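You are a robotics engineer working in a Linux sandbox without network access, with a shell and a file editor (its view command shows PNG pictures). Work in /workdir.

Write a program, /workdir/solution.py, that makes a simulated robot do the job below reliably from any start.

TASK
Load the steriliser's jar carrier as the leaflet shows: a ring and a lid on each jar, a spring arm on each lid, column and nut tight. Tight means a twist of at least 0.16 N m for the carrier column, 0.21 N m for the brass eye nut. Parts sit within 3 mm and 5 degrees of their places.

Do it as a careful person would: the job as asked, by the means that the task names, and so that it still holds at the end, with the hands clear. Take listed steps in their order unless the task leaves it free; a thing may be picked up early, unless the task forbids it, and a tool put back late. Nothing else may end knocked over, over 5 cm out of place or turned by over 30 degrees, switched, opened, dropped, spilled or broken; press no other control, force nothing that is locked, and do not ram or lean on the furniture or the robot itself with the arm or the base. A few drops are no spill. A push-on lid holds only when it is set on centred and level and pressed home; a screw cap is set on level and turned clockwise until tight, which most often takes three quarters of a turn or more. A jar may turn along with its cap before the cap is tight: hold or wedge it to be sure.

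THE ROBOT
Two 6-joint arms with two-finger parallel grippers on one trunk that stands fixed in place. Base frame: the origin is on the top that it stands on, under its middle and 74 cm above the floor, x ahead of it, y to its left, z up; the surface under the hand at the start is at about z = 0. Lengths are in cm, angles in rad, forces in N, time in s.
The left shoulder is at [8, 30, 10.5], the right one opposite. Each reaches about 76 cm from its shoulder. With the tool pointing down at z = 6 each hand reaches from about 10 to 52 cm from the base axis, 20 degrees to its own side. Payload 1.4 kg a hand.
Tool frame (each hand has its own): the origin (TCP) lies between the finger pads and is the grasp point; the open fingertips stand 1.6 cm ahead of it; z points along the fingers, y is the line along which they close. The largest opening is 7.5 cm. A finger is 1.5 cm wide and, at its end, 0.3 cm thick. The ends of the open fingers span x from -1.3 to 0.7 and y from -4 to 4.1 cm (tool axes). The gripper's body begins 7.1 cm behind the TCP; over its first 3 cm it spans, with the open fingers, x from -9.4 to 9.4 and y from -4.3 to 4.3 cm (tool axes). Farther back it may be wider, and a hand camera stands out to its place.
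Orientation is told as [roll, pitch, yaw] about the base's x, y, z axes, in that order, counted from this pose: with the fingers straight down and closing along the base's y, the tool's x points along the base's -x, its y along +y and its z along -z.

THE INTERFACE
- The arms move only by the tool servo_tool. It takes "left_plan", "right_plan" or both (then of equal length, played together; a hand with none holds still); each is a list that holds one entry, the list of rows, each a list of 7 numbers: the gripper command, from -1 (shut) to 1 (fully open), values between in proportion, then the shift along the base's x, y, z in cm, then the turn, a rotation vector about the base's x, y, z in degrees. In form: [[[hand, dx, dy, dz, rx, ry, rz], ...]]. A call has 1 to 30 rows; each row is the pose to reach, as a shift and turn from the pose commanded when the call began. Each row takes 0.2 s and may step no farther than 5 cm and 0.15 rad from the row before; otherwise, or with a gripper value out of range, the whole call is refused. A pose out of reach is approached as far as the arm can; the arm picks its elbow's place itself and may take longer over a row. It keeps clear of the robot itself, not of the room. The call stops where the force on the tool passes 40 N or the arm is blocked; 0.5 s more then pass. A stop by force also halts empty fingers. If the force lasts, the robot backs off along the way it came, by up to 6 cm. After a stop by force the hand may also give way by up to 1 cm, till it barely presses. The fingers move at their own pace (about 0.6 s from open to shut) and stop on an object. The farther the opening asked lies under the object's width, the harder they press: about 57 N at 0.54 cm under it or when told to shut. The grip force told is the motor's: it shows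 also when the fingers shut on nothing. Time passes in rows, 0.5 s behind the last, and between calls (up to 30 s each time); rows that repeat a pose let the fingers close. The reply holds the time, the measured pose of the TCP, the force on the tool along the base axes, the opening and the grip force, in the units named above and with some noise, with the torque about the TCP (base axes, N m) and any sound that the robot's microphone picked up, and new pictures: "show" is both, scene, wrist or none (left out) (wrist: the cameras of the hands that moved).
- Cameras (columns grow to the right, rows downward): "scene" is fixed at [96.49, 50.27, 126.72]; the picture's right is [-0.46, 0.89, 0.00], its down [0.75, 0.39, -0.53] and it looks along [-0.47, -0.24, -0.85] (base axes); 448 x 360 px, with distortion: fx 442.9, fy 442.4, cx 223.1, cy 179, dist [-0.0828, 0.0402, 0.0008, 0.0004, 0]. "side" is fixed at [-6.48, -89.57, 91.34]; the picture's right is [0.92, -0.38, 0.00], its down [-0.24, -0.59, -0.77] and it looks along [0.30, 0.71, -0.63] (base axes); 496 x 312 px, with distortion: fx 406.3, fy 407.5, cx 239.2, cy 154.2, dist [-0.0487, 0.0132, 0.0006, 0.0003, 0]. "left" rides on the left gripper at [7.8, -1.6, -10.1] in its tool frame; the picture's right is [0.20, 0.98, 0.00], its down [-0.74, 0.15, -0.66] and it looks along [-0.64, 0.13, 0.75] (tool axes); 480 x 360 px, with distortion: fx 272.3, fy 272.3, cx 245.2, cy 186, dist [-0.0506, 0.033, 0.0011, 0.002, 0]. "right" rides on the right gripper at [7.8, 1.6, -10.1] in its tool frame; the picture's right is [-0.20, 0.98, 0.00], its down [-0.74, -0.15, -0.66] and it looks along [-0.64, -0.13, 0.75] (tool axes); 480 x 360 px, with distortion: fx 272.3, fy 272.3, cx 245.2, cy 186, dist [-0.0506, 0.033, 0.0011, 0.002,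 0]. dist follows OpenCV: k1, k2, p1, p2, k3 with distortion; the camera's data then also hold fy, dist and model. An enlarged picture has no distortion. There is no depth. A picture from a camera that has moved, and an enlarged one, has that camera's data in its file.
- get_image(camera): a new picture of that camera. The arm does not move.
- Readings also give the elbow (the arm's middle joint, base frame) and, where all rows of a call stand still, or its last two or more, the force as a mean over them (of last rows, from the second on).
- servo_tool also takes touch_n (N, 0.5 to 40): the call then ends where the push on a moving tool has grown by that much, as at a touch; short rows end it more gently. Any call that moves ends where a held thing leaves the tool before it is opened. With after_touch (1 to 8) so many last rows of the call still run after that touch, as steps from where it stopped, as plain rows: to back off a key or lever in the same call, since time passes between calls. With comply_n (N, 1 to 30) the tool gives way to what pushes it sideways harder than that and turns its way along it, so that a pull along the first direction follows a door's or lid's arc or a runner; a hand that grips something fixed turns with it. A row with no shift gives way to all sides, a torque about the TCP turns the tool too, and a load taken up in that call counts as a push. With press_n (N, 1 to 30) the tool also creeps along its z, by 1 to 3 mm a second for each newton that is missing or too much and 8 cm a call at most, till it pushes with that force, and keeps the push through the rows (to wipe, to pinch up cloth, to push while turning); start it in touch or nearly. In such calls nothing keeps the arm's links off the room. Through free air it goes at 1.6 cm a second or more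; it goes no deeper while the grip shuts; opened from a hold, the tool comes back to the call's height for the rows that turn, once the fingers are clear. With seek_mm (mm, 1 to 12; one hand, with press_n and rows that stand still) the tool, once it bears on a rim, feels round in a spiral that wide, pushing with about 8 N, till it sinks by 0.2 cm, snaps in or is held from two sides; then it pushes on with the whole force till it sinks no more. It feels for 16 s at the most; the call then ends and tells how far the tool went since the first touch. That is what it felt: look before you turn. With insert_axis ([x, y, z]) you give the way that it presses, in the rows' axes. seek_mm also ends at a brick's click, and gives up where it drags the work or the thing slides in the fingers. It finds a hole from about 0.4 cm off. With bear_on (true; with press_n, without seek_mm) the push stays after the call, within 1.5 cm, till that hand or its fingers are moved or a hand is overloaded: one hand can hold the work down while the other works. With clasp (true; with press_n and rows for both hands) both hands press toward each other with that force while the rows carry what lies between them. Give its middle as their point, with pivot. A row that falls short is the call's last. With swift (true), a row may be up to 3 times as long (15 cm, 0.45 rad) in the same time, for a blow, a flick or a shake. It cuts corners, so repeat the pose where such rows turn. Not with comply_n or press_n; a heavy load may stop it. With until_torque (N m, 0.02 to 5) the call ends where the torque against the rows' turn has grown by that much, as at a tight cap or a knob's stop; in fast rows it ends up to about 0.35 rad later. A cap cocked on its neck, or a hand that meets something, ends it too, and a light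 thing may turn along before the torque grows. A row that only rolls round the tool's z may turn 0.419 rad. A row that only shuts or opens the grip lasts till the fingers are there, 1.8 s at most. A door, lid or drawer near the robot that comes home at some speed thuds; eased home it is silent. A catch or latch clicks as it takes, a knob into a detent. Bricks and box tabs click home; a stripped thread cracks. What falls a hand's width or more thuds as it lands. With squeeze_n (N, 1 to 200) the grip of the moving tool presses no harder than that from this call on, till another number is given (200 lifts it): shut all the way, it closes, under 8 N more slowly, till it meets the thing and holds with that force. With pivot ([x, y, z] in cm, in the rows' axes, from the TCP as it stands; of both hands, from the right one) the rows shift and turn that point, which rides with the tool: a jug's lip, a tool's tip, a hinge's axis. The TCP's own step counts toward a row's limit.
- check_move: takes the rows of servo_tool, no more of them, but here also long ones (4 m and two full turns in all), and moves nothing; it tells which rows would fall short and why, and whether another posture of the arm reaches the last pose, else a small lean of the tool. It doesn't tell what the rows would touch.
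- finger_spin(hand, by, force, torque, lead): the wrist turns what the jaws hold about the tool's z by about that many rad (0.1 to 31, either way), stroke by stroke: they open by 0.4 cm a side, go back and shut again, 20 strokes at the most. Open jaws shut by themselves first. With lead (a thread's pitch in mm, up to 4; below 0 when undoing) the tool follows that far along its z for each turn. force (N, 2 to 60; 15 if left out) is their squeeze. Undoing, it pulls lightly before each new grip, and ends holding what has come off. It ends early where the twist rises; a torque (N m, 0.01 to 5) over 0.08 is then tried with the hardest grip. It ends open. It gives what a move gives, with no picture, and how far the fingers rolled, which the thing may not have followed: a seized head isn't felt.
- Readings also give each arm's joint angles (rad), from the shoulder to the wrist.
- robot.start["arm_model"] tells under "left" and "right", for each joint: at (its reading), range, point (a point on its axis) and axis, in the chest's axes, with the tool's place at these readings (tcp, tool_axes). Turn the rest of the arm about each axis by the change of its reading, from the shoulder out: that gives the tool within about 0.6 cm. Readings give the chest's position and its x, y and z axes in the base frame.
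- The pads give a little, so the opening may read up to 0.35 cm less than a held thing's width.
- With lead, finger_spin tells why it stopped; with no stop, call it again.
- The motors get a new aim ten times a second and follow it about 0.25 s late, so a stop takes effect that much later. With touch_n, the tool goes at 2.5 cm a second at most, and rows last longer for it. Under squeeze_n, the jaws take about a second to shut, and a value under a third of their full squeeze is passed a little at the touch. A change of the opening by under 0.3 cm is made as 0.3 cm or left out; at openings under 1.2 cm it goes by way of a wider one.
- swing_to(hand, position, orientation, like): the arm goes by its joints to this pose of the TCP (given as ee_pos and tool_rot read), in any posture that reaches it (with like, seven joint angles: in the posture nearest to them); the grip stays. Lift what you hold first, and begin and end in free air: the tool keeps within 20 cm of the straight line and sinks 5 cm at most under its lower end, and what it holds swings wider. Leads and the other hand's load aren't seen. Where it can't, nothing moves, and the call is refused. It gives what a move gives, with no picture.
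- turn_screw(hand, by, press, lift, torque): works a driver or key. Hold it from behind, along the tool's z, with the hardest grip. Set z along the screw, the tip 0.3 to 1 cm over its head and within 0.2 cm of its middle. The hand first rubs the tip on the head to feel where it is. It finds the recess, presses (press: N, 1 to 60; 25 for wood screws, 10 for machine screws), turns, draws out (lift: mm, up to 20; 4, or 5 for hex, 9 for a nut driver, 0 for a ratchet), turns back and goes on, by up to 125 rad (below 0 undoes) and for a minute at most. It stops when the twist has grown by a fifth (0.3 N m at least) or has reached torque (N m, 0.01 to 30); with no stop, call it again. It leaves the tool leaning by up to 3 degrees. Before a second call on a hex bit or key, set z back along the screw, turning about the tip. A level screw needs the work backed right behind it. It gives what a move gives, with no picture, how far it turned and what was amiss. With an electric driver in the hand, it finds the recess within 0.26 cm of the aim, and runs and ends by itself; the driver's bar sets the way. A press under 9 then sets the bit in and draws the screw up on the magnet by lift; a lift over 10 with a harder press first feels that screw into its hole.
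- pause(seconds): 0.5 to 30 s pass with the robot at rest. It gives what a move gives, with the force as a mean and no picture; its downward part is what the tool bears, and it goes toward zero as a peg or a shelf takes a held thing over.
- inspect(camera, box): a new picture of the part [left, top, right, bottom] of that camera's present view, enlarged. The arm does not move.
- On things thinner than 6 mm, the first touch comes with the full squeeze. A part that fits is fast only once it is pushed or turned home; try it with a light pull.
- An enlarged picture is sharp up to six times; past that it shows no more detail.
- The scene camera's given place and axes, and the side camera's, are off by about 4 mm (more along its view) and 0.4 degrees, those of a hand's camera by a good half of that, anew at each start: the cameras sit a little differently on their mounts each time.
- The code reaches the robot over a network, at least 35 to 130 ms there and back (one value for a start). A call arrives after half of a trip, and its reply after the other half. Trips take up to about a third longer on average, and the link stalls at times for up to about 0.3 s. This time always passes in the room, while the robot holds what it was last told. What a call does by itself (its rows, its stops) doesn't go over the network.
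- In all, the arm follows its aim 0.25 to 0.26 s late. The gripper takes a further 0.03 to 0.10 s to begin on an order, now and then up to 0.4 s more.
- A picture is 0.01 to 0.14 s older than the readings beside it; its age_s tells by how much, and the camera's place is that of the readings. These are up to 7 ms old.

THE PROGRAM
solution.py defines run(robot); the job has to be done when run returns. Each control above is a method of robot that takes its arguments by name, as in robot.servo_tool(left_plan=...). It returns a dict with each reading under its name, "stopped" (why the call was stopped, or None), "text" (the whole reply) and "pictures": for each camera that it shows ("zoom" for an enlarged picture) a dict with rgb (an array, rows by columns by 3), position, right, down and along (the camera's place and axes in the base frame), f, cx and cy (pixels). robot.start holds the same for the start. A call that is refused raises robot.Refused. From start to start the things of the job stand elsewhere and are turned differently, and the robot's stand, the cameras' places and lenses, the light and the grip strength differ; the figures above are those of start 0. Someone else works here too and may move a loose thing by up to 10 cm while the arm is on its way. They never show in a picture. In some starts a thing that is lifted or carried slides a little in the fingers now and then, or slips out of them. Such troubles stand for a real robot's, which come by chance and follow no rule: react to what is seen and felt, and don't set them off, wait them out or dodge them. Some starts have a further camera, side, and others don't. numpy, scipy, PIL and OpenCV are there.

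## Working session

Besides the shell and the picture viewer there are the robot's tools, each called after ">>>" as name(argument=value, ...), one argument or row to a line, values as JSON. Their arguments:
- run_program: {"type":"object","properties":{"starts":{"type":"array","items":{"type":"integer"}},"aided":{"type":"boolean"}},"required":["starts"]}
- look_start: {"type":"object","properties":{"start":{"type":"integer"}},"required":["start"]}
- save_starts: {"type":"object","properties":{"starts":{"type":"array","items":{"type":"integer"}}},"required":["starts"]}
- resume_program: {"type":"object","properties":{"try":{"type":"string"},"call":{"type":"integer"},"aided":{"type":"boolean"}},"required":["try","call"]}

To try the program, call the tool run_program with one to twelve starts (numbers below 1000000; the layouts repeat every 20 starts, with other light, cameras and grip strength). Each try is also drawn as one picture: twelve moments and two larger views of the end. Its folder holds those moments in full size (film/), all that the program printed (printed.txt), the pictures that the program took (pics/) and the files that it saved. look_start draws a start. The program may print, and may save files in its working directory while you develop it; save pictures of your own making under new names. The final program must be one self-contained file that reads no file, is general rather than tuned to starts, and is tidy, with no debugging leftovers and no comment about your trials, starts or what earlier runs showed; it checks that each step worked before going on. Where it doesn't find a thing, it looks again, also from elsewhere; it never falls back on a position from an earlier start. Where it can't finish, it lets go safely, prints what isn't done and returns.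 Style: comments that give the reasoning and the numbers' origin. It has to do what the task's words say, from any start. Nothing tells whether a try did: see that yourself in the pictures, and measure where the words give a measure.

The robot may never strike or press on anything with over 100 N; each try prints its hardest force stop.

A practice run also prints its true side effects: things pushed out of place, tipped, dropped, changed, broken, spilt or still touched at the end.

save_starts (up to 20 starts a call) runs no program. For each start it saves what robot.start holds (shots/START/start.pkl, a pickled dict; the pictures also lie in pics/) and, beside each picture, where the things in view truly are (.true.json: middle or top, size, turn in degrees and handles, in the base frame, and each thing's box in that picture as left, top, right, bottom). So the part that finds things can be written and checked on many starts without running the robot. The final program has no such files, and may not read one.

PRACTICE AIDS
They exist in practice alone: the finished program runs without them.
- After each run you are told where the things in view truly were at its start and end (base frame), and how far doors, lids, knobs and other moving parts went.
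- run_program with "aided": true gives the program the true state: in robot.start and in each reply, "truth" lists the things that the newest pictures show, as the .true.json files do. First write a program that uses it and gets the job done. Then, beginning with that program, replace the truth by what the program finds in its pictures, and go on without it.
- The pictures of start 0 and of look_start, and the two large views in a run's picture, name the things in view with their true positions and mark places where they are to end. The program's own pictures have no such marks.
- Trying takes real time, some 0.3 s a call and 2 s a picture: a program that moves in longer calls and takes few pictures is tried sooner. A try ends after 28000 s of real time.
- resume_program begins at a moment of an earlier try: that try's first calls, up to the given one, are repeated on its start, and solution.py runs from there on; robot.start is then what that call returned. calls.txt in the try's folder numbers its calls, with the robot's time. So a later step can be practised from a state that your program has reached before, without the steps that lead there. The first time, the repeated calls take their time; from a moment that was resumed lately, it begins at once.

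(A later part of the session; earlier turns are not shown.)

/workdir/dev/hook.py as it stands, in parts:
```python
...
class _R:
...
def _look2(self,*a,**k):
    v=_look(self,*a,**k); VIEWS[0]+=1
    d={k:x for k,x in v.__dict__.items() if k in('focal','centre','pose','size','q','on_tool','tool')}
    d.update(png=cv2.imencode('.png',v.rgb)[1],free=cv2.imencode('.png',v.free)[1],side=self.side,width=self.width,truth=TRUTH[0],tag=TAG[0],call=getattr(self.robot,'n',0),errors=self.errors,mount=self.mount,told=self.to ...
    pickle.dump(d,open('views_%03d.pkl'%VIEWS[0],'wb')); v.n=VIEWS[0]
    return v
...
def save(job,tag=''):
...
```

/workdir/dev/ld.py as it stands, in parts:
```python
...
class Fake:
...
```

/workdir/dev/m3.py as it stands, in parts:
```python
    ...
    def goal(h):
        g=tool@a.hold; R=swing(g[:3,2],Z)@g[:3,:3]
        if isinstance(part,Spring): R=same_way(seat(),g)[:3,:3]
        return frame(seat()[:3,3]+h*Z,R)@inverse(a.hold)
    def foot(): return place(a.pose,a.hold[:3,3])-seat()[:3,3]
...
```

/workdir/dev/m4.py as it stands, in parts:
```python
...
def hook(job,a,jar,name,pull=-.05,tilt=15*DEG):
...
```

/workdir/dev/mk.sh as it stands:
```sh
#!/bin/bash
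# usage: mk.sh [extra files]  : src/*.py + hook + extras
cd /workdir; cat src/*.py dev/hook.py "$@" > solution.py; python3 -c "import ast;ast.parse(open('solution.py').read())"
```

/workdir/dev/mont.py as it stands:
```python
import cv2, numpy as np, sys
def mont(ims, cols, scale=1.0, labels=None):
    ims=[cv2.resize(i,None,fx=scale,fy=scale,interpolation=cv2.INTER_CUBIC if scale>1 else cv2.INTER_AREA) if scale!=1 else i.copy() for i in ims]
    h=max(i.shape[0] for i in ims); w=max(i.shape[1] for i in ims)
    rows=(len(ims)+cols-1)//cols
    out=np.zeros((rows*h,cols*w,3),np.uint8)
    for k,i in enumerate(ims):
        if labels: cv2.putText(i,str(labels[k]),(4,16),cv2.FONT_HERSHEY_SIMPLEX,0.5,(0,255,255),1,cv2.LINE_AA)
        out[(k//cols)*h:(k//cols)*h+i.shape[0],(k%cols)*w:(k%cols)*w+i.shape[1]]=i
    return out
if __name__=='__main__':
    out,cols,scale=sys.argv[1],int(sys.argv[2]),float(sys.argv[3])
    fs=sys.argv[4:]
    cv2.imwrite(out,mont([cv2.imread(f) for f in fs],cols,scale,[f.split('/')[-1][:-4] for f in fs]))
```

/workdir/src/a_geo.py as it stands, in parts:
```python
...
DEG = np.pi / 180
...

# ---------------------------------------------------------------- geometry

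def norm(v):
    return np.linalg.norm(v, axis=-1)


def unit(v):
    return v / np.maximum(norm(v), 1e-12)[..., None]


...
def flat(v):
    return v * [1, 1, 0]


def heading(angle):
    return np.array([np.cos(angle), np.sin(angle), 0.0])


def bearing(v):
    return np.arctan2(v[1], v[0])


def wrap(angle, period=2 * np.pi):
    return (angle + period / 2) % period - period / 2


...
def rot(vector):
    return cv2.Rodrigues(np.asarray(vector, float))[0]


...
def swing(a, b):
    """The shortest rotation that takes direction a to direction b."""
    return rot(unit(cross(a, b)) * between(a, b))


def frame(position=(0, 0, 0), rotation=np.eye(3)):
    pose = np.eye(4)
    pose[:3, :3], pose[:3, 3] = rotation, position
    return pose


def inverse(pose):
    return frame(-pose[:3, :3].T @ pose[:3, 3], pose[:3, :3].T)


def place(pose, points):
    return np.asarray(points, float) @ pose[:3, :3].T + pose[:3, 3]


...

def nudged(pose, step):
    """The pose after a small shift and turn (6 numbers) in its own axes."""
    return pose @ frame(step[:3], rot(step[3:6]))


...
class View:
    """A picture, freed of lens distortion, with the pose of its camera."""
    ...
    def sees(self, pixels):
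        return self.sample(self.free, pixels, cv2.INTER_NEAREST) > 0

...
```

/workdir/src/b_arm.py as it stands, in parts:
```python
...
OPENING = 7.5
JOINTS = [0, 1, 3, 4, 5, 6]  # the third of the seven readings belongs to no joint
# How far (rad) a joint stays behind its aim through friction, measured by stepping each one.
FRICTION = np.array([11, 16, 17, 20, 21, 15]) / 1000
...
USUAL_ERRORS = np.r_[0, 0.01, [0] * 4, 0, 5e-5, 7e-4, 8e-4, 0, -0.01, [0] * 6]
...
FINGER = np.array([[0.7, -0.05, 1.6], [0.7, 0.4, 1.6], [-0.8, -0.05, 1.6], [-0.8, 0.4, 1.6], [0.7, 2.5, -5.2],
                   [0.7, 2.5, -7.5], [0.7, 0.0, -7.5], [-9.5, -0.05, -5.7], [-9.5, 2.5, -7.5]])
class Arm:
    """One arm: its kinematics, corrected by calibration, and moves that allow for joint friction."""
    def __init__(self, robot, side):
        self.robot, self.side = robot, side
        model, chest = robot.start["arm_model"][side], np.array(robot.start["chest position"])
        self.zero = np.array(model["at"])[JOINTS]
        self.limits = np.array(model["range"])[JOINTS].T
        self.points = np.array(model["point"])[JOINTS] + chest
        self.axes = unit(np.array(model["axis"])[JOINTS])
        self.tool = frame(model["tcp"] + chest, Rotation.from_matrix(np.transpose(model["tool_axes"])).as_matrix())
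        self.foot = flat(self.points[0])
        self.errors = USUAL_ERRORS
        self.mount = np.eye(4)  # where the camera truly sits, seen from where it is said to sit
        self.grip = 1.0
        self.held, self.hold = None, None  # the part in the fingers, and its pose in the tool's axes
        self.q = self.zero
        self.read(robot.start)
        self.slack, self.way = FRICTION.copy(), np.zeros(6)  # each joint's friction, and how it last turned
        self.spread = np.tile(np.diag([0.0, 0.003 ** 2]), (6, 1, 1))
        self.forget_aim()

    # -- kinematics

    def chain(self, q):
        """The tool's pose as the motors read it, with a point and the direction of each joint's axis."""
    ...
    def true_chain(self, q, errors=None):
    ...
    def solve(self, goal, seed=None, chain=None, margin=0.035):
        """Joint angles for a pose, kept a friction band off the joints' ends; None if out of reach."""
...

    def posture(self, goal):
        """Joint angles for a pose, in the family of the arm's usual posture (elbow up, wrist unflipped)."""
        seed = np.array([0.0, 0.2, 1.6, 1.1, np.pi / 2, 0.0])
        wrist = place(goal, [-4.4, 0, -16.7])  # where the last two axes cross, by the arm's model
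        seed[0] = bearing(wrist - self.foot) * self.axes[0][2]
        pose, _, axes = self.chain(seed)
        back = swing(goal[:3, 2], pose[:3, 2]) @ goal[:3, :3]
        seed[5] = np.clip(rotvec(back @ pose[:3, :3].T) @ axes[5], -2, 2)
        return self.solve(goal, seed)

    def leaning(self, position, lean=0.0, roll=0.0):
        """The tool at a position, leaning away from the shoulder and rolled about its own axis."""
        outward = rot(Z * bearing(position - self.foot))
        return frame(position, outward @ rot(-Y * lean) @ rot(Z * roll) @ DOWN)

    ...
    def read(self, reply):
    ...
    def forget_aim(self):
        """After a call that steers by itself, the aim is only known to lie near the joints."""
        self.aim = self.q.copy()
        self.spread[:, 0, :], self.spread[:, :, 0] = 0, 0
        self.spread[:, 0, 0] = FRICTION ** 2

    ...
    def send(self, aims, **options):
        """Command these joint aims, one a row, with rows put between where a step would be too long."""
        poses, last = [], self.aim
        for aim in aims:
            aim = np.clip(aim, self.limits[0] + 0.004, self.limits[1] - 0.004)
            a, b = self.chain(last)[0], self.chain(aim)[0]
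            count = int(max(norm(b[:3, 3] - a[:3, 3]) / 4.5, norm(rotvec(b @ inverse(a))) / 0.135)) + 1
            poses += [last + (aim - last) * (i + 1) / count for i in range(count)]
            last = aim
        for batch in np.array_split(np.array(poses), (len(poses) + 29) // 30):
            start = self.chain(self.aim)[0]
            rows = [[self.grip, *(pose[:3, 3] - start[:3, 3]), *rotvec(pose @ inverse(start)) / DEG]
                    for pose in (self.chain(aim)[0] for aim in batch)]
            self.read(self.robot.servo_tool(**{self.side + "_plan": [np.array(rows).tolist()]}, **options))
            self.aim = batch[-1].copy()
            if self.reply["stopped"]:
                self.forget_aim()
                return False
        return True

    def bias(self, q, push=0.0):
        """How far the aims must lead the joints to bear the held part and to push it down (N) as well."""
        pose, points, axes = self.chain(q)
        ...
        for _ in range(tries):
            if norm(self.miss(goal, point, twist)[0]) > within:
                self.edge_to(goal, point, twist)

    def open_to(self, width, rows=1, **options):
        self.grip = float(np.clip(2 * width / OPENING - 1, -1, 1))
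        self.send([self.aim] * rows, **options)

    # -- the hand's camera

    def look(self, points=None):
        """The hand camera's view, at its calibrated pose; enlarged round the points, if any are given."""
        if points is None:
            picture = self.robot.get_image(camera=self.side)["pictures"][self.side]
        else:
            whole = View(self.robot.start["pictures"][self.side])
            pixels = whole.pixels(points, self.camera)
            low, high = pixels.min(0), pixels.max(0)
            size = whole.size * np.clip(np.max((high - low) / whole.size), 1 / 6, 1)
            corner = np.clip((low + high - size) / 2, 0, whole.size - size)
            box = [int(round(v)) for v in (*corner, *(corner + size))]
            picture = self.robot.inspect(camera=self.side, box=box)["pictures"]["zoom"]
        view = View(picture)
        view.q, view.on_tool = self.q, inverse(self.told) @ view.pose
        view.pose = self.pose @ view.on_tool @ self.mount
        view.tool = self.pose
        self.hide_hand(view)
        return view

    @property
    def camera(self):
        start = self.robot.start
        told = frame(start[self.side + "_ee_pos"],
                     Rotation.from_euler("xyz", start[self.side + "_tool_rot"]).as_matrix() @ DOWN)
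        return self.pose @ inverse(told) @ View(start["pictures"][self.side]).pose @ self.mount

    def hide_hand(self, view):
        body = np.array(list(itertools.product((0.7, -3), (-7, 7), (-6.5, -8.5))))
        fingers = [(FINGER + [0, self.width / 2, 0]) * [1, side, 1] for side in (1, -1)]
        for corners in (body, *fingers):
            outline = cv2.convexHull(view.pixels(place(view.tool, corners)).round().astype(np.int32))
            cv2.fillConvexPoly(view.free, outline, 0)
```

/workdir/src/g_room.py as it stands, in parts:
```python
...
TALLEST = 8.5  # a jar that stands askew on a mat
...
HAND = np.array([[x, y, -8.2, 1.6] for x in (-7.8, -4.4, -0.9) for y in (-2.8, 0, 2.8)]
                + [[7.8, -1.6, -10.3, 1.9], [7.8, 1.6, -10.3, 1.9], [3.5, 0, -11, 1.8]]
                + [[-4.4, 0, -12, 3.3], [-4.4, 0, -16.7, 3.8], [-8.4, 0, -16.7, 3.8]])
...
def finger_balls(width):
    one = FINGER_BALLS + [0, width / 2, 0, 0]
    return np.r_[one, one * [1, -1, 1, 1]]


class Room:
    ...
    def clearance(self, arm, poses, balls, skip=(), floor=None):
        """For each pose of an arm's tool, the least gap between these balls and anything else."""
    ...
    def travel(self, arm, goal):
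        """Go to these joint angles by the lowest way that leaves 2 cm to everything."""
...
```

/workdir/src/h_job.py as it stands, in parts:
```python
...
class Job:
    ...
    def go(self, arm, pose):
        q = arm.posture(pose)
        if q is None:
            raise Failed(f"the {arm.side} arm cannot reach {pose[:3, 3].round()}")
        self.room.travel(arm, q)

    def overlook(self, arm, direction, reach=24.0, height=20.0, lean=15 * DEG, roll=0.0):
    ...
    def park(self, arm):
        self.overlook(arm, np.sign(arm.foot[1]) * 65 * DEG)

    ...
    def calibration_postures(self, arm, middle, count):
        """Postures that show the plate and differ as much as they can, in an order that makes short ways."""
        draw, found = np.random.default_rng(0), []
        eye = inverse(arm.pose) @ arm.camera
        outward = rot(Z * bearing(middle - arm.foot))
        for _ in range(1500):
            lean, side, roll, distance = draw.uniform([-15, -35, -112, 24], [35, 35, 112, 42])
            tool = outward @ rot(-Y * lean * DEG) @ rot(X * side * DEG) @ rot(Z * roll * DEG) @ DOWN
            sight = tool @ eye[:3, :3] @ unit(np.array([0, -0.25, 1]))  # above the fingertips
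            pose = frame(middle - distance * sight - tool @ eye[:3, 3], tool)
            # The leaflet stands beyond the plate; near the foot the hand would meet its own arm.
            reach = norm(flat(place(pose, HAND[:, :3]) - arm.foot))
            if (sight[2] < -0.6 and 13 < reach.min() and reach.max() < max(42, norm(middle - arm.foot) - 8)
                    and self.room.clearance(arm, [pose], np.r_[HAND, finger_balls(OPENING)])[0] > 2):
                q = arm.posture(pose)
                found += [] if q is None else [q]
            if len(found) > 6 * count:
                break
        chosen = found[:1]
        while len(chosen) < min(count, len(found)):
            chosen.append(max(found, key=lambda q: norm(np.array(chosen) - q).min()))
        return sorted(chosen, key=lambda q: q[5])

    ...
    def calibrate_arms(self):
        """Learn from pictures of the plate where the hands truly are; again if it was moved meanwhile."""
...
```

View /workdir/v/m.png

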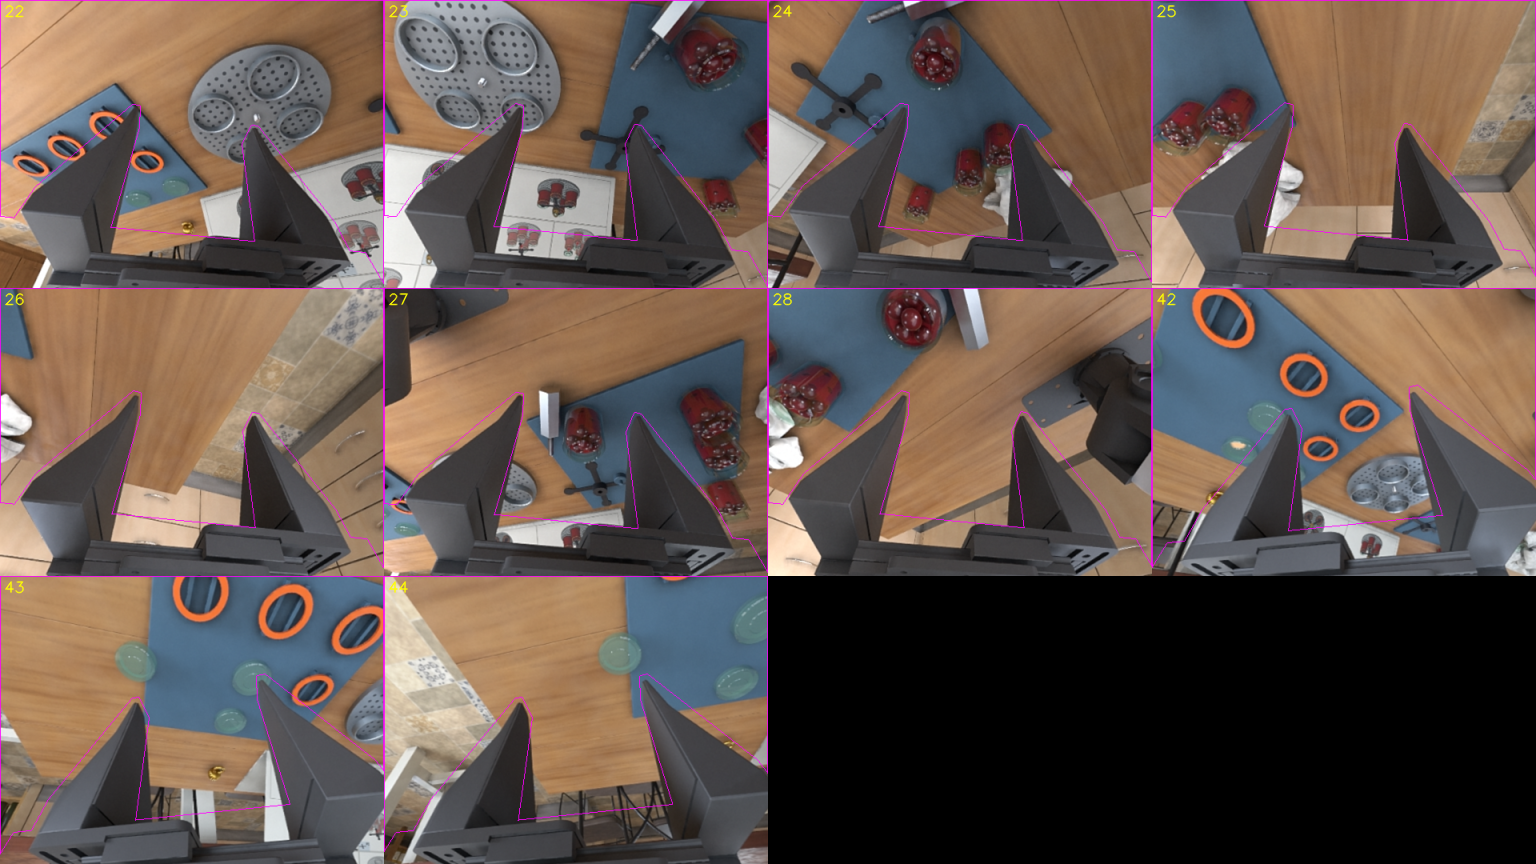

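```bash
cd /workdir; python3 - <<'E'
s=open('src/b_arm.py').read()
old=s[s.index("    # -- the hand's camera"):]
new='''    # -- the hand's camera

    def camera(self, tool):
        return tool @ self.eye @ self.mount

    def look(self, points=None):
        """The hand camera's view, at its calibrated pose; enlarged round the points, if any are given."""
        if points is None:
            picture = self.robot.get_image(camera=self.side)["pictures"][self.side]
        else:
            pixels = self.lens.pixels(points, self.camera(self.pose))
            low, high = pixels.min(0), pixels.max(0)
            size = self.lens.size * np.clip(np.max((high - low) / self.lens.size), 1 / 6, 1)
            corner = np.clip((low + high - size) / 2, 0, self.lens.size - size)
            box = [int(round(v)) for v in (*corner, *(corner + size))]
            picture = self.robot.inspect(camera=self.side, box=box)["pictures"]["zoom"]
        return self.mounted(View(picture))

    def mounted(self, view):
        """Put a view just taken at its calibrated pose, and mark what the hand hides in it."""
        view.q, view.on_tool = self.q, inverse(self.told) @ view.pose
        view.pose = self.pose @ view.on_tool @ self.mount
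        body = np.array(list(itertools.product((0.7, -3), (-7, 7), (-6.5, -8.5))))
        fingers = [(FINGER + [0, self.width / 2, 0]) * [1, side, 1] for side in (1, -1)]
        for corners in (body, *fingers):
            outline = cv2.convexHull(view.pixels(place(self.pose, corners)).round().astype(np.int32))
            cv2.fillConvexPoly(view.free, outline, 0)
        return view

    def sharpness(self, tool, points):
        """The pixels per cm with which the open hand's camera would show level ground at these points."""
        camera = self.camera(tool)
        sight = camera[:3, 3] - points
        shown = self.lens.sees(self.lens.pixels(points, camera)) & (sight @ camera[:3, 2] < 0)
        return shown * self.lens.focal[0] / norm(sight) * np.sqrt(np.maximum(unit(sight)[:, 2], 0))
'''
s=s.replace(old,new)
s=s.replace("""        self.forget_aim()

    # -- kinematics""","""        self.forget_aim()
        self.lens = self.mounted(View(robot.start["pictures"][side]))
        self.eye = self.lens.on_tool

    # -- kinematics""")
open('src/b_arm.py','w').write(s)
s=open('src/h_job.py').read()
s=s.replace("        eye = inverse(arm.pose) @ arm.camera\n","").replace("eye[:3","arm.eye[:3")
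s=s.replace("""            self.room.travel(arm, q)
            view = arm.look(middle""","""            if not self.room.try_travel(arm, q):
                continue
            view = arm.look(middle""")
s+='''        self.park(self.right)

    # -- looking round

    def lookouts(self, arm):
        """Postures to look from: above anything on the table, and too near the foot to meet the leaflet."""
        found, side = [], np.sign(arm.foot[1])
        for direction, reach, (height, lean), roll in itertools.product(
                range(-75, 121, 15), (17, 24, 31, 38), ((15, 0), (19, 15), (23, 30)), (0, 55, -55, 105, -105)):
            pose = arm.leaning(arm.foot + reach * heading(side * direction * DEG) + Z * height, lean * DEG, roll * DEG)
            if (norm(flat(place(pose, HAND[:, :3]) - arm.foot)).max() < 42
                    and self.room.clearance(arm, [pose], np.r_[HAND, finger_balls(OPENING)], floor=TALLEST)[0] > 2):
                q = arm.posture(pose)
                found += [] if q is None else [q]
        return found

    def scan(self, arm, points, most, wanted=3):
        """Views that show each of these points about `wanted` times, picked greedily."""
        postures, chosen = self.lookouts(arm), []
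        # Beyond 7 pixels a cm a view shows no more of the parts' shapes.
        worth = np.array([np.minimum(arm.sharpness(arm.true_chain(q)[0], points) / 7, 1) for q in postures])
        seen = np.zeros(len(points))
        while len(chosen) < most:
            gains = np.sum(np.exp(-seen * 2 / wanted) - np.exp(-(seen + worth) * 2 / wanted), 1)
            if gains.max() < 0.01 * len(points):
                break
            chosen.append(postures[gains.argmax()])
            seen += worth[gains.argmax()]
            worth[gains.argmax()] = 0
        arm.open_to(OPENING)
        views = []
        while chosen:
            q = chosen.pop(int(np.argmin([norm(q - arm.q) for q in chosen])))
            views += [arm.look()] if self.room.try_travel(arm, q) else []
        return views

    def survey_views(self):
        views = []
        for arm, (low, high) in ((self.right, (-42, 20)), (self.left, (12, 80))):
            points = np.array(list(itertools.product(range(0, 67, 3), range(low, high, 3), [2.0])))
            reach = norm(flat(points - arm.foot))
            views += self.scan(arm, points[(reach > 11) & (reach < 64)], 12)
            self.park(arm)
        return views
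'''
open('src/h_job.py','w').write(s)
s=open('src/g_room.py').read()
s+='''
    def try_travel(self, arm, goal):
        try:
            self.travel(arm, goal)
        except Failed:
            return False
        return True
'''
open('src/g_room.py','w').write(s)
s=open('dev/hook.py').read()
s=s.replace("errors=self.errors,","errors=self.errors,tool=self.pose,")
open('dev/hook.py','w').write(s)
E
cat > dev/b4.py <<'E'
exec(open('/workdir/dev/ld.py').read())
import time
job=Job(Fake(5)); 
def trav(arm,q): arm.q=q; return True
job.room.travel=trav
ims=[]
for arm in (job.left,job.right):
    arm.open_to=lambda *a:None; arm.look=lambda a=arm:(a,a.pose); job.park(arm)
t=time.time(); V=job.survey_views(); print(time.time()-t)
P=np.array(list(itertools.product(np.arange(-6,70,1.),np.arange(-45,85,1.),[2.])))
S=np.array([a.sharpness(p,P) for a,p in V])
for a,p in V: print(a.side,p[:3,3],p[:3,2],'%.0f'%(wrap(bearing(-p[:3,0])-bearing(p[:3,3]-a.foot))/DEG))
n=(S>2).sum(0).reshape(76,130); m=S.max(0).reshape(76,130)
for r in range(0,76,4): print('%3d '%(r-6)+''.join('%x'%min(15,x) for x in n[r,::2]),''.join('%x'%min(15,int(x)) for x in m[r,::2]))
E
python3 dev/b4.py
```

```text
2.545530319213867
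right [ 20.73 -21.5   23.  ] [ 0.43  0.25 -0.87] -0
right [ 18.03 -17.98  19.  ] [ 0.18  0.18 -0.97] -0
right [ 14.51 -15.28  19.  ] [ 0.13  0.22 -0.97] -0
right [ 14.51 -15.28  23.  ] [ 0.25  0.43 -0.87] -0
right [ 18.03 -17.98  19.  ] [ 0.18  0.18 -0.97] 56
right [ 14.51 -15.28  19.  ] [ 0.13  0.22 -0.97] 56
right [ 10.41 -13.58  19.  ] [ 0.07  0.25 -0.97] 56
right [ 22.43 -34.4   23.  ] [ 0.48 -0.13 -0.87] 103
right [ 29.19 -36.21  23.  ] [ 0.48 -0.13 -0.87] 103
right [ 26.79 -42.    23.  ] [ 0.43 -0.25 -0.87] 103
right [ 35.95 -38.02  23.  ] [ 0.48 -0.13 -0.87] 103
right [ 10.41 -13.58  19.  ] [ 0.07  0.25 -0.97] -56
left [18.03 42.02 19.  ] [ 0.18  0.18 -0.97] -0
left [22.43 34.4  23.  ] [ 0.48  0.13 -0.87] -0
left [29.19 36.21 23.  ] [ 0.48  0.13 -0.87] -0
left [23.01 30.   19.  ] [ 0.26  0.   -0.97] 56
left [22.43 25.6  19.  ] [ 0.25 -0.07 -0.97] 56
left [20.73 21.5  23.  ] [ 0.43 -0.25 -0.87] 103
left [18.03 17.98 23.  ] [ 0.35 -0.35 -0.87] 103
left [10.41 13.58 23.  ] [ 0.13 -0.48 -0.87] 103
left [18.03 42.02 19.  ] [ 0.18  0.18 -0.97] -56
left [ 1.61 46.42 23.  ] [-0.13  0.48 -0.87] -103
left [ 6.01 54.   23.  ] [ 0.    0.5  -0.87] -103
left [-0.2  53.18 23.  ] [-0.13  0.48 -0.87] -103
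 -6 00000000000001112222111222111111222222222222221000011122222222222 00000000000007777666554554444433333322222222222111188777666555544
 -2 00000000000011222232222221112232222222222333332222222222222222222 00000000000088887776666555544483333332222899888888887777666555544
  2 00000000000002233333333223445555555444433445665333333332222222222 00000000000009988877776665558888888333222888888888888876665555444
  6 00000000000002333334344456666776677767767777886544444444445555555 00000000000009999888778778888888888777768888888888888777766655554
 10 00000000011223444555556777878898877777789988776554455555555555554 00000000089999999998887777888888888877788877789888777776666555544
 14 00001111222223345666788888878888877667887789886454355555544444444 00008888888889a99988777777778888888879998887799887777666665555444
 18 01112223444435455668888888788999888988677787765455666666655554323 08888888877889999988776667788888888a9a999999999988777666555554444
 22 111333344443354467788889889a8988887878867677664456677665555443333 88888888779999988887776666777888889999998899988887776665555444444
 26 11134456555544579999aaa9978778998aba99999987886656766666654443222 88888888888889888777766656777777799999988888887777666655544444443
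 30 113444555665577789999bbaaa988999abbbbbaa89a9877788977776666665111 88888887777778877776666556666778888888887777777766665555444444333
 34 11446677768778889aa9aab9aaa9789aabccbdccbcccca9988998888877666543 77888887766667776666555556666677778877777766776666555544444433333
 38 124666777678899abbcbaaa9a9999aaaabcbbbcccdccbab988888888888888644 78888877666656666655555455556666677777667777666655554444443333333
 42 1356678877789aa9abbbba9aaaacbccbaaa99bbbbcdca89878987778888888776 68777777666656555555544455555556666666666666665555544444333333332
 46 15666787777899999abba99aaabbeebbbbbba99abb98888877768876888888776 57777766666555555444444444555555555555555555555544444443333333222
 50 26666677777789889aaba999999acdffecbba97ab776667877776687767888776 66666666655555444444444444444445555555555555444444444333333332222
 54 56665577777788777899baa99a89abdeecdc99a85766666665665566567777777 66666555555544444433333333344444444444444444444444333333333222222
 58 6665557777778977788889998889acacdeba98665465566654455554455556667 55555555544444443333333333333333444444444444443333333332322222222
 62 6655556667775776677776899898bbbaabc856545555555554443455434343343 55554444444444333333333333333333333333333333333333333322222222222
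 66 5555555666654577767877677788aaabb86645443555455554444335543232121 44444444444333333333322223333333333333333333333333322222222222222
```

```bash
cd /workdir; sed -i 's/(reach < 64)\], 12)/(reach < 64)], 10)/' src/h_job.py; cat > dev/e23.py <<'E'
def run(robot):
    robot=_R(robot); TRUTH[0]=robot.start['truth']
    job=Job(robot); TAG[0]='cal'; job.calibrate_arms(); TAG[0]='survey'; save(job,'cal'); job.survey_views(); robot.get_image(camera='scene'); save(job)
E
dev/mk.sh dev/e23.py
```

```text
(no output)
```

>>> run_program(
  starts=[20,21,23,26],
  aided=true,
)

```text
start 20: the program ran to its end; ended at 204 s after 95 calls; force stops 0; side effects: none; picture: runs/030_start20/film.png
truly, at the start (base frame, cm): round carrier base middle [27.9, 13.1, 1.0], turned 77.0 degrees; small cherry jar middle [20.1, 56.4, 3.9], turned -41.0 degrees; rubber jar ring middle [26.7, -6.1, 1.8], turned -90.0 degrees; glass jar lid middle [35.7, -15.6, 1.5], turned -90.0 degrees; small cherry jar middle [17.1, 42.7, 3.5], turned 117.0 degrees; rubber jar ring middle [26.7, -15.6, 1.8], turned -90.0 degrees; glass jar lid middle [50.5, -25.0, 1.2], turned -89.0 degrees; small cherry jar middle [35.8, 55.5, 4.3], turned -90.0 degrees; rubber jar ring middle [26.6, -25.1, 1.8], turned -90.0 degrees; glass jar lid middle [46.4, -1.7, 1.5], turned 88.0 degrees; small cherry jar middle [48.8, 56.9, 4.3], turned -153.0 degrees; rubber jar ring middle [35.7, -6.1, 1.8], turned -90.0 degrees; glass jar lid middle [49.6, -11.2, 1.4], turned -107.0 degrees; four-armed lid spring middle [40.3, 40.0, 2.5], turned -45.0 degrees; carrier column middle [17.7, 32.4, 1.4], turned 100.0 degrees; brass eye nut middle [36.6, -21.4, 2.2], turned 161.0 degrees
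truly, at the end (base frame, cm): round carrier base middle [27.9, 13.1, 1.0], turned 77.0 degrees; small cherry jar middle [20.1, 56.4, 3.9], turned -41.0 degrees; rubber jar ring middle [26.7, -6.1, 1.8], turned -90.0 degrees; glass jar lid middle [35.7, -15.6, 1.5], turned -90.0 degrees; small cherry jar middle [17.1, 42.7, 3.5], turned 117.0 degrees; rubber jar ring middle [26.7, -15.6, 1.8], turned -90.0 degrees; glass jar lid middle [50.5, -25.0, 1.2], turned -89.0 degrees; small cherry jar middle [35.8, 55.5, 4.3], turned -90.0 degrees; rubber jar ring middle [26.6, -25.1, 1.8], turned -90.0 degrees; glass jar lid middle [46.4, -1.7, 1.5], turned 88.0 degrees; small cherry jar middle [48.8, 56.9, 4.3], turned -153.0 degrees; rubber jar ring middle [35.7, -6.1, 1.8], turned -90.0 degrees; glass jar lid middle [49.6, -11.2, 1.4], turned -107.0 degrees; four-armed lid spring middle [40.3, 40.0, 2.5], turned -45.0 degrees; carrier column middle [17.7, 32.4, 1.4], turned 100.0 degrees; brass eye nut middle [36.6, -21.4, 2.2], turned 161.0 degrees
left arm calibrated on 12 views, misfit 0.32 mm
right arm calibrated on 8 views, misfit 0.30 mm
saved 48 cal
saved 95

start 21: the program ran to its end; ended at 208 s after 93 calls; force stops 0; side effects: none; picture: runs/030_start21/film.png
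truly, at the start (base frame, cm): round carrier base middle [31.7, 24.0, 1.0], turned -72.0 degrees; small cherry jar middle [26.8, 65.5, 4.3], turned -90.0 degrees; rubber jar ring middle [27.1, 4.6, 1.8], turned -90.0 degrees; glass jar lid middle [36.0, -5.0, 1.5], turned -90.0 degrees; small cherry jar middle [18.3, 51.8, 3.5], turned -35.0 degrees; rubber jar ring middle [27.0, -4.9, 1.8], turned -90.0 degrees; glass jar lid middle [37.4, -16.6, 1.5], turned 30.0 degrees; small cherry jar middle [34.2, 57.1, 4.3], turned -74.0 degrees; rubber jar ring middle [27.0, -14.4, 1.8], turned -90.0 degrees; glass jar lid middle [46.4, 3.6, 1.5], turned -71.0 degrees; small cherry jar middle [51.2, 53.1, 3.9], turned 109.0 degrees; rubber jar ring middle [36.1, 4.5, 1.8], turned -90.0 degrees; glass jar lid middle [45.0, -5.0, 1.5], turned -90.0 degrees; four-armed lid spring middle [40.4, 40.0, 1.4], turned -93.0 degrees; carrier column middle [19.7, 41.8, 1.4], turned 169.0 degrees; brass eye nut middle [45.0, -18.6, 2.2], turned 40.0 degrees
truly, at the end (base frame, cm): round carrier base middle [31.7, 24.0, 1.0], turned -72.0 degrees; small cherry jar middle [26.8, 65.5, 4.3], turned -90.0 degrees; rubber jar ring middle [27.1, 4.6, 1.8], turned -90.0 degrees; glass jar lid middle [36.0, -5.0, 1.5], turned -90.0 degrees; small cherry jar middle [18.3, 51.8, 3.5], turned -35.0 degrees; rubber jar ring middle [27.0, -4.9, 1.8], turned -90.0 degrees; glass jar lid middle [37.4, -16.6, 1.5], turned 30.0 degrees; small cherry jar middle [34.2, 57.1, 4.3], turned -74.0 degrees; rubber jar ring middle [27.0, -14.4, 1.8], turned -90.0 degrees; glass jar lid middle [46.4, 3.6, 1.5], turned -71.0 degrees; small cherry jar middle [51.2, 53.1, 3.9], turned 109.0 degrees;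 rubber jar ring middle [36.1, 4.5, 1.8], turned -90.0 degrees; glass jar lid middle [45.0, -5.0, 1.5], turned -90.0 degrees; four-armed lid spring middle [40.4, 40.0, 1.4], turned -93.0 degrees; carrier column middle [19.7, 41.8, 1.4], turned 169.0 degrees; brass eye nut middle [45.0, -18.6, 2.2], turned 40.0 degrees
left arm calibrated on 12 views, misfit 0.29 mm
right arm calibrated on 8 views, misfit 0.28 mm
saved 46 cal
saved 93

start 23: the program ran to its end; ended at 204 s after 93 calls; force stops 0; side effects: none; picture: runs/030_start23/film.png
truly, at the start (base frame, cm): round carrier base middle [27.8, 20.0, 1.0], turned -90.0 degrees; small cherry jar middle [3.2, 52.7, 3.5], turned -161.0 degrees; rubber jar ring middle [21.6, -1.5, 1.8], turned -92.0 degrees; glass jar lid middle [34.1, -9.8, 1.5], turned 112.0 degrees; small cherry jar middle [13.7, 52.4, 3.5], turned -3.0 degrees; rubber jar ring middle [21.3, -11.0, 1.8], turned -92.0 degrees; glass jar lid middle [34.3, -23.4, 1.5], turned 46.0 degrees; small cherry jar middle [30.8, 60.5, 4.3], turned -90.0 degrees; rubber jar ring middle [21.1, -20.5, 1.8], turned -92.0 degrees; glass jar lid middle [41.3, 3.4, 1.3], turned 79.0 degrees; small cherry jar middle [42.0, 60.9, 4.3], turned -76.0 degrees; rubber jar ring middle [30.6, -1.7, 1.8], turned -92.0 degrees; glass jar lid middle [42.6, -12.1, 1.5], turned 23.0 degrees; four-armed lid spring middle [35.3, 34.6, 1.5], turned 159.0 degrees; carrier column middle [14.0, 41.3, 1.4], turned 154.0 degrees; brass eye nut middle [27.4, -7.5, 2.2], turned -172.0 degrees
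truly, at the end (base frame, cm): round carrier base middle [27.8, 20.0, 1.0], turned -90.0 degrees; small cherry jar middle [3.2, 52.7, 3.5], turned -161.0 degrees; rubber jar ring middle [21.6, -1.5, 1.8], turned -92.0 degrees; glass jar lid middle [34.1, -9.8, 1.5], turned 112.0 degrees; small cherry jar middle [13.7, 52.4, 3.5], turned -3.0 degrees; rubber jar ring middle [21.3, -11.0, 1.8], turned -92.0 degrees; glass jar lid middle [34.3, -23.4, 1.5], turned 46.0 degrees; small cherry jar middle [30.8, 60.5, 4.3], turned -90.0 degrees; rubber jar ring middle [21.1, -20.5, 1.8], turned -92.0 degrees; glass jar lid middle [41.3, 3.4, 1.3], turned 79.0 degrees; small cherry jar middle [42.0, 60.9, 4.3], turned -76.0 degrees; rubber jar ring middle [30.6, -1.7, 1.8], turned -92.0 degrees; glass jar lid middle [42.6, -12.1, 1.5], turned 23.0 degrees; four-armed lid spring middle [35.3, 34.6, 1.5], turned 159.0 degrees; carrier column middle [14.0, 41.3, 1.4], turned 154.0 degrees; brass eye nut middle [27.4, -7.5, 2.2], turned -172.0 degrees
left arm calibrated on 12 views, misfit 0.26 mm
right arm calibrated on 8 views, misfit 0.26 mm
saved 46 cal
saved 93

start 26: the program ran to its end; ended at 210 s after 93 calls; force stops 0; side effects: none; picture: runs/030_start26/film.png
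truly, at the start (base frame, cm): round carrier base middle [32.6, 12.2, 1.0], turned -92.0 degrees; small cherry jar middle [28.4, 53.8, 4.3], turned -169.0 degrees; rubber jar ring middle [27.4, -7.2, 1.8], turned -89.0 degrees; glass jar lid middle [35.9, -15.2, 1.5], turned -127.0 degrees; small cherry jar middle [21.3, 44.9, 3.9], turned 3.0 degrees; rubber jar ring middle [27.5, -16.7, 1.8], turned -89.0 degrees; glass jar lid middle [36.5, -30.2, 1.5], turned -85.0 degrees; small cherry jar middle [39.7, 48.8, 4.3], turned 14.0 degrees; rubber jar ring middle [27.7, -26.2, 1.8], turned -89.0 degrees; glass jar lid middle [47.5, -9.7, 1.5], turned -92.0 degrees; small cherry jar middle [47.8, 54.5, 4.3], turned -176.0 degrees; rubber jar ring middle [36.4, -7.1, 1.8], turned -89.0 degrees; glass jar lid middle [45.5, -16.4, 1.5], turned -89.0 degrees; four-armed lid spring middle [37.4, 29.3, 1.4], turned 104.0 degrees; carrier column middle [21.2, 31.8, 1.4], turned 126.0 degrees; brass eye nut middle [45.2, -33.2, 1.4], turned -99.0 degrees
truly, at the end (base frame, cm): round carrier base middle [32.6, 12.2, 1.0], turned -92.0 degrees; small cherry jar middle [28.4, 53.8, 4.3], turned -169.0 degrees; rubber jar ring middle [27.4, -7.2, 1.8], turned -89.0 degrees; glass jar lid middle [35.9, -15.2, 1.5], turned -127.0 degrees; small cherry jar middle [21.3, 44.9, 3.9], turned 3.0 degrees; rubber jar ring middle [27.5, -16.7, 1.8], turned -89.0 degrees; glass jar lid middle [36.5, -30.2, 1.5], turned -85.0 degrees; small cherry jar middle [39.7, 48.8, 4.3], turned 14.0 degrees; rubber jar ring middle [27.7, -26.2, 1.8], turned -89.0 degrees; glass jar lid middle [47.5, -9.7, 1.5], turned -92.0 degrees; small cherry jar middle [47.8, 54.5, 4.3], turned -176.0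 degrees; rubber jar ring middle [36.4, -7.1, 1.8], turned -89.0 degrees; glass jar lid middle [45.5, -16.4, 1.5], turned -89.0 degrees; four-armed lid spring middle [37.4, 29.3, 1.4], turned 104.0 degrees; carrier column middle [21.2, 31.8, 1.4], turned 126.0 degrees; brass eye nut middle [45.2, -33.2, 1.4], turned -99.0 degrees
left arm calibrated on 12 views, misfit 0.33 mm
right arm calibrated on 8 views, misfit 0.25 mm
saved 46 cal
saved 93
```

```bash
cd /workdir
python3 - <<'E'
s=open('src/a_geo.py').read()
s=s.replace('''# ---------------------------------------------------------------- geometry
''','''class Lost(Failed):
    """A part is not where it was thought to be: it was moved, or it slipped from the fingers."""

    def __init__(self, part):
        super().__init__(f"the {part.name} is not where it was")
        self.part = part


# ---------------------------------------------------------------- geometry
''')
s=s.replace('''def nudged(pose, step):''','''def drawn_back(tools, back, up=0.0):
    """Tool poses moved back along their own z, and upward."""
    tools = np.array(tools)
    tools[..., :3, 3] += up * Z - back * tools[..., :3, 2]
    return tools


def along(pose, axis, position):
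    """The pose with its z swung onto an axis by the shortest way, at a new position."""
    return frame(position, swing(pose[:3, 2], axis) @ pose[:3, :3])


def spins(count):
    return np.array([frame(rotation=rot(Z * 2 * np.pi * i / count)) for i in range(count)])


def nudged(pose, step):''')
open('src/a_geo.py','w').write(s)

s=open('src/b_arm.py').read()
old=s[s.index("    def posture(self, goal):"):s.index("    def leaning(self")]
new='''    def postures(self, tools):
        """Joint angles for many poses at once, with the elbow up; in closed form, so good to a degree or two."""
        square = np.array([0, 0, 1, 1, 1, 0]) * np.pi / 2  # here every joint's axis lies along one of the base's
        pose, points, _ = self.chain(square)
        in_plane = lambda point: point[0] - self.foot[0] + 1j * point[2]
        shoulder, elbow, forearm, crossing = map(in_plane, (*points[1:4], place(pose, WRIST)))
        upper, lower = elbow - shoulder, forearm - elbow
        wrists = tools[:, :3, :3] @ WRIST + tools[:, :3, 3] - self.foot
        direction = bearing(wrists.T)
        turn = Rotation.from_rotvec(np.outer(-direction, Z)).as_matrix() @ tools[:, :3, :3] @ pose[:3, :3].T
        pitch = np.arctan2(turn[:, 0, 2], turn[:, 2, 2])
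        span = norm(wrists[:, :2]) + 1j * wrists[:, 2] + (forearm - crossing) * np.exp(-1j * pitch) - shoulder
        cosine = (np.abs(span) ** 2 - abs(upper) ** 2 - abs(lower) ** 2) / (2 * abs(upper) * abs(lower))
        bend = np.angle(lower / upper) + np.arccos(np.clip(cosine, -1, 1))
        lift = np.angle((upper + lower * np.exp(-1j * bend)) / span)
        return square - self.errors[:6] + np.c_[-direction, lift, bend, pitch - lift - bend,
                                                -np.arcsin(np.clip(turn[:, 1, 2], -1, 1)),
                                                np.arctan2(turn[:, 1, 0], turn[:, 1, 1])]

    def leeway(self, tools):
        """For each pose, how far (rad) the joints stay from their ends; the elbow is to stay bent by 0.25."""
        q = self.postures(tools)
        return np.minimum(q - self.limits[0] - [0, 0, 0.25, 0, 0, 0], self.limits[1] - q).min(1)

    def posture(self, goal):
        return self.solve(goal, np.clip(self.postures(goal[None])[0], *self.limits))

'''
s=s.replace(old,new)
s=s.replace("# How far (rad) a joint stays","WRIST = np.array([-4.4, 0, -16.7])  # where the last two axes cross, in the tool's axes, by the arm's model\n# How far (rad) a joint stays")
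s=s.replace('''            if self.reply["stopped"]:
                self.forget_aim()
                return False
''','''            if self.reply["stopped"]:
                self.forget_aim()
            if self.held and ("left the tool" in str(self.reply["stopped"]) or self.width < 0.7 * self.held.width):
                raise Lost(self.let_go())
            if self.reply["stopped"]:
                return False
''')
s=s.replace('''    def open_to(self, width''','''    def let_go(self):
        """Count the held part as standing where the hand now has it."""
        part, self.held = self.held, None
        part.pose = self.pose @ self.hold
        return part

    def open_to(self, width''')
open('src/b_arm.py','w').write(s)
E
cat > dev/b2.py <<'E'
exec(open('/workdir/dev/ld.py').read())
rng=np.random.default_rng(0)
for side in ('left','right'):
    a=Arm(Fake(5),side); a.errors=USUAL_ERRORS*0
    Q=rng.uniform([-1,-1,.3,-1,.5,-2],[1,1.5,3,1.5,2.6,2],(300,6)); T=np.array([a.chain(q)[0] for q in Q])
    ok=np.array([ (place(t,WRIST)-a.foot)@heading(-q[0])>3 for t,q in zip(T,Q)])
    d=np.abs(wrap(a.postures(T)-Q))[ok]; print(side,np.median(d,0),np.percentile(d,95,0),d.max(0))
    a.errors=USUAL_ERRORS; T=np.array([a.true_chain(q)[0] for q in Q]); d=np.abs(wrap(a.postures(T)-Q))[ok]; print(side,np.median(d,0),np.percentile(d,95,0))
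E
python3 dev/b2.py
```

```text
left [0. 0. 0. 0. 0. 0.] [0.   0.   0.   0.   0.   0.01] [0.01 0.02 0.03 0.02 0.01 0.02]
left [0.   0.01 0.   0.01 0.01 0.  ] [0.03 0.02 0.02 0.02 0.02 0.03]
right [0.69 0.   0.   0.   1.04 1.86] [1.4  0.   0.   0.   2.   2.97] [1.48 1.24 0.41 2.36 2.09 3.11]
right [0.69 0.01 0.   0.01 1.04 1.86] [1.4  0.02 0.02 0.02 2.01 2.97]
```

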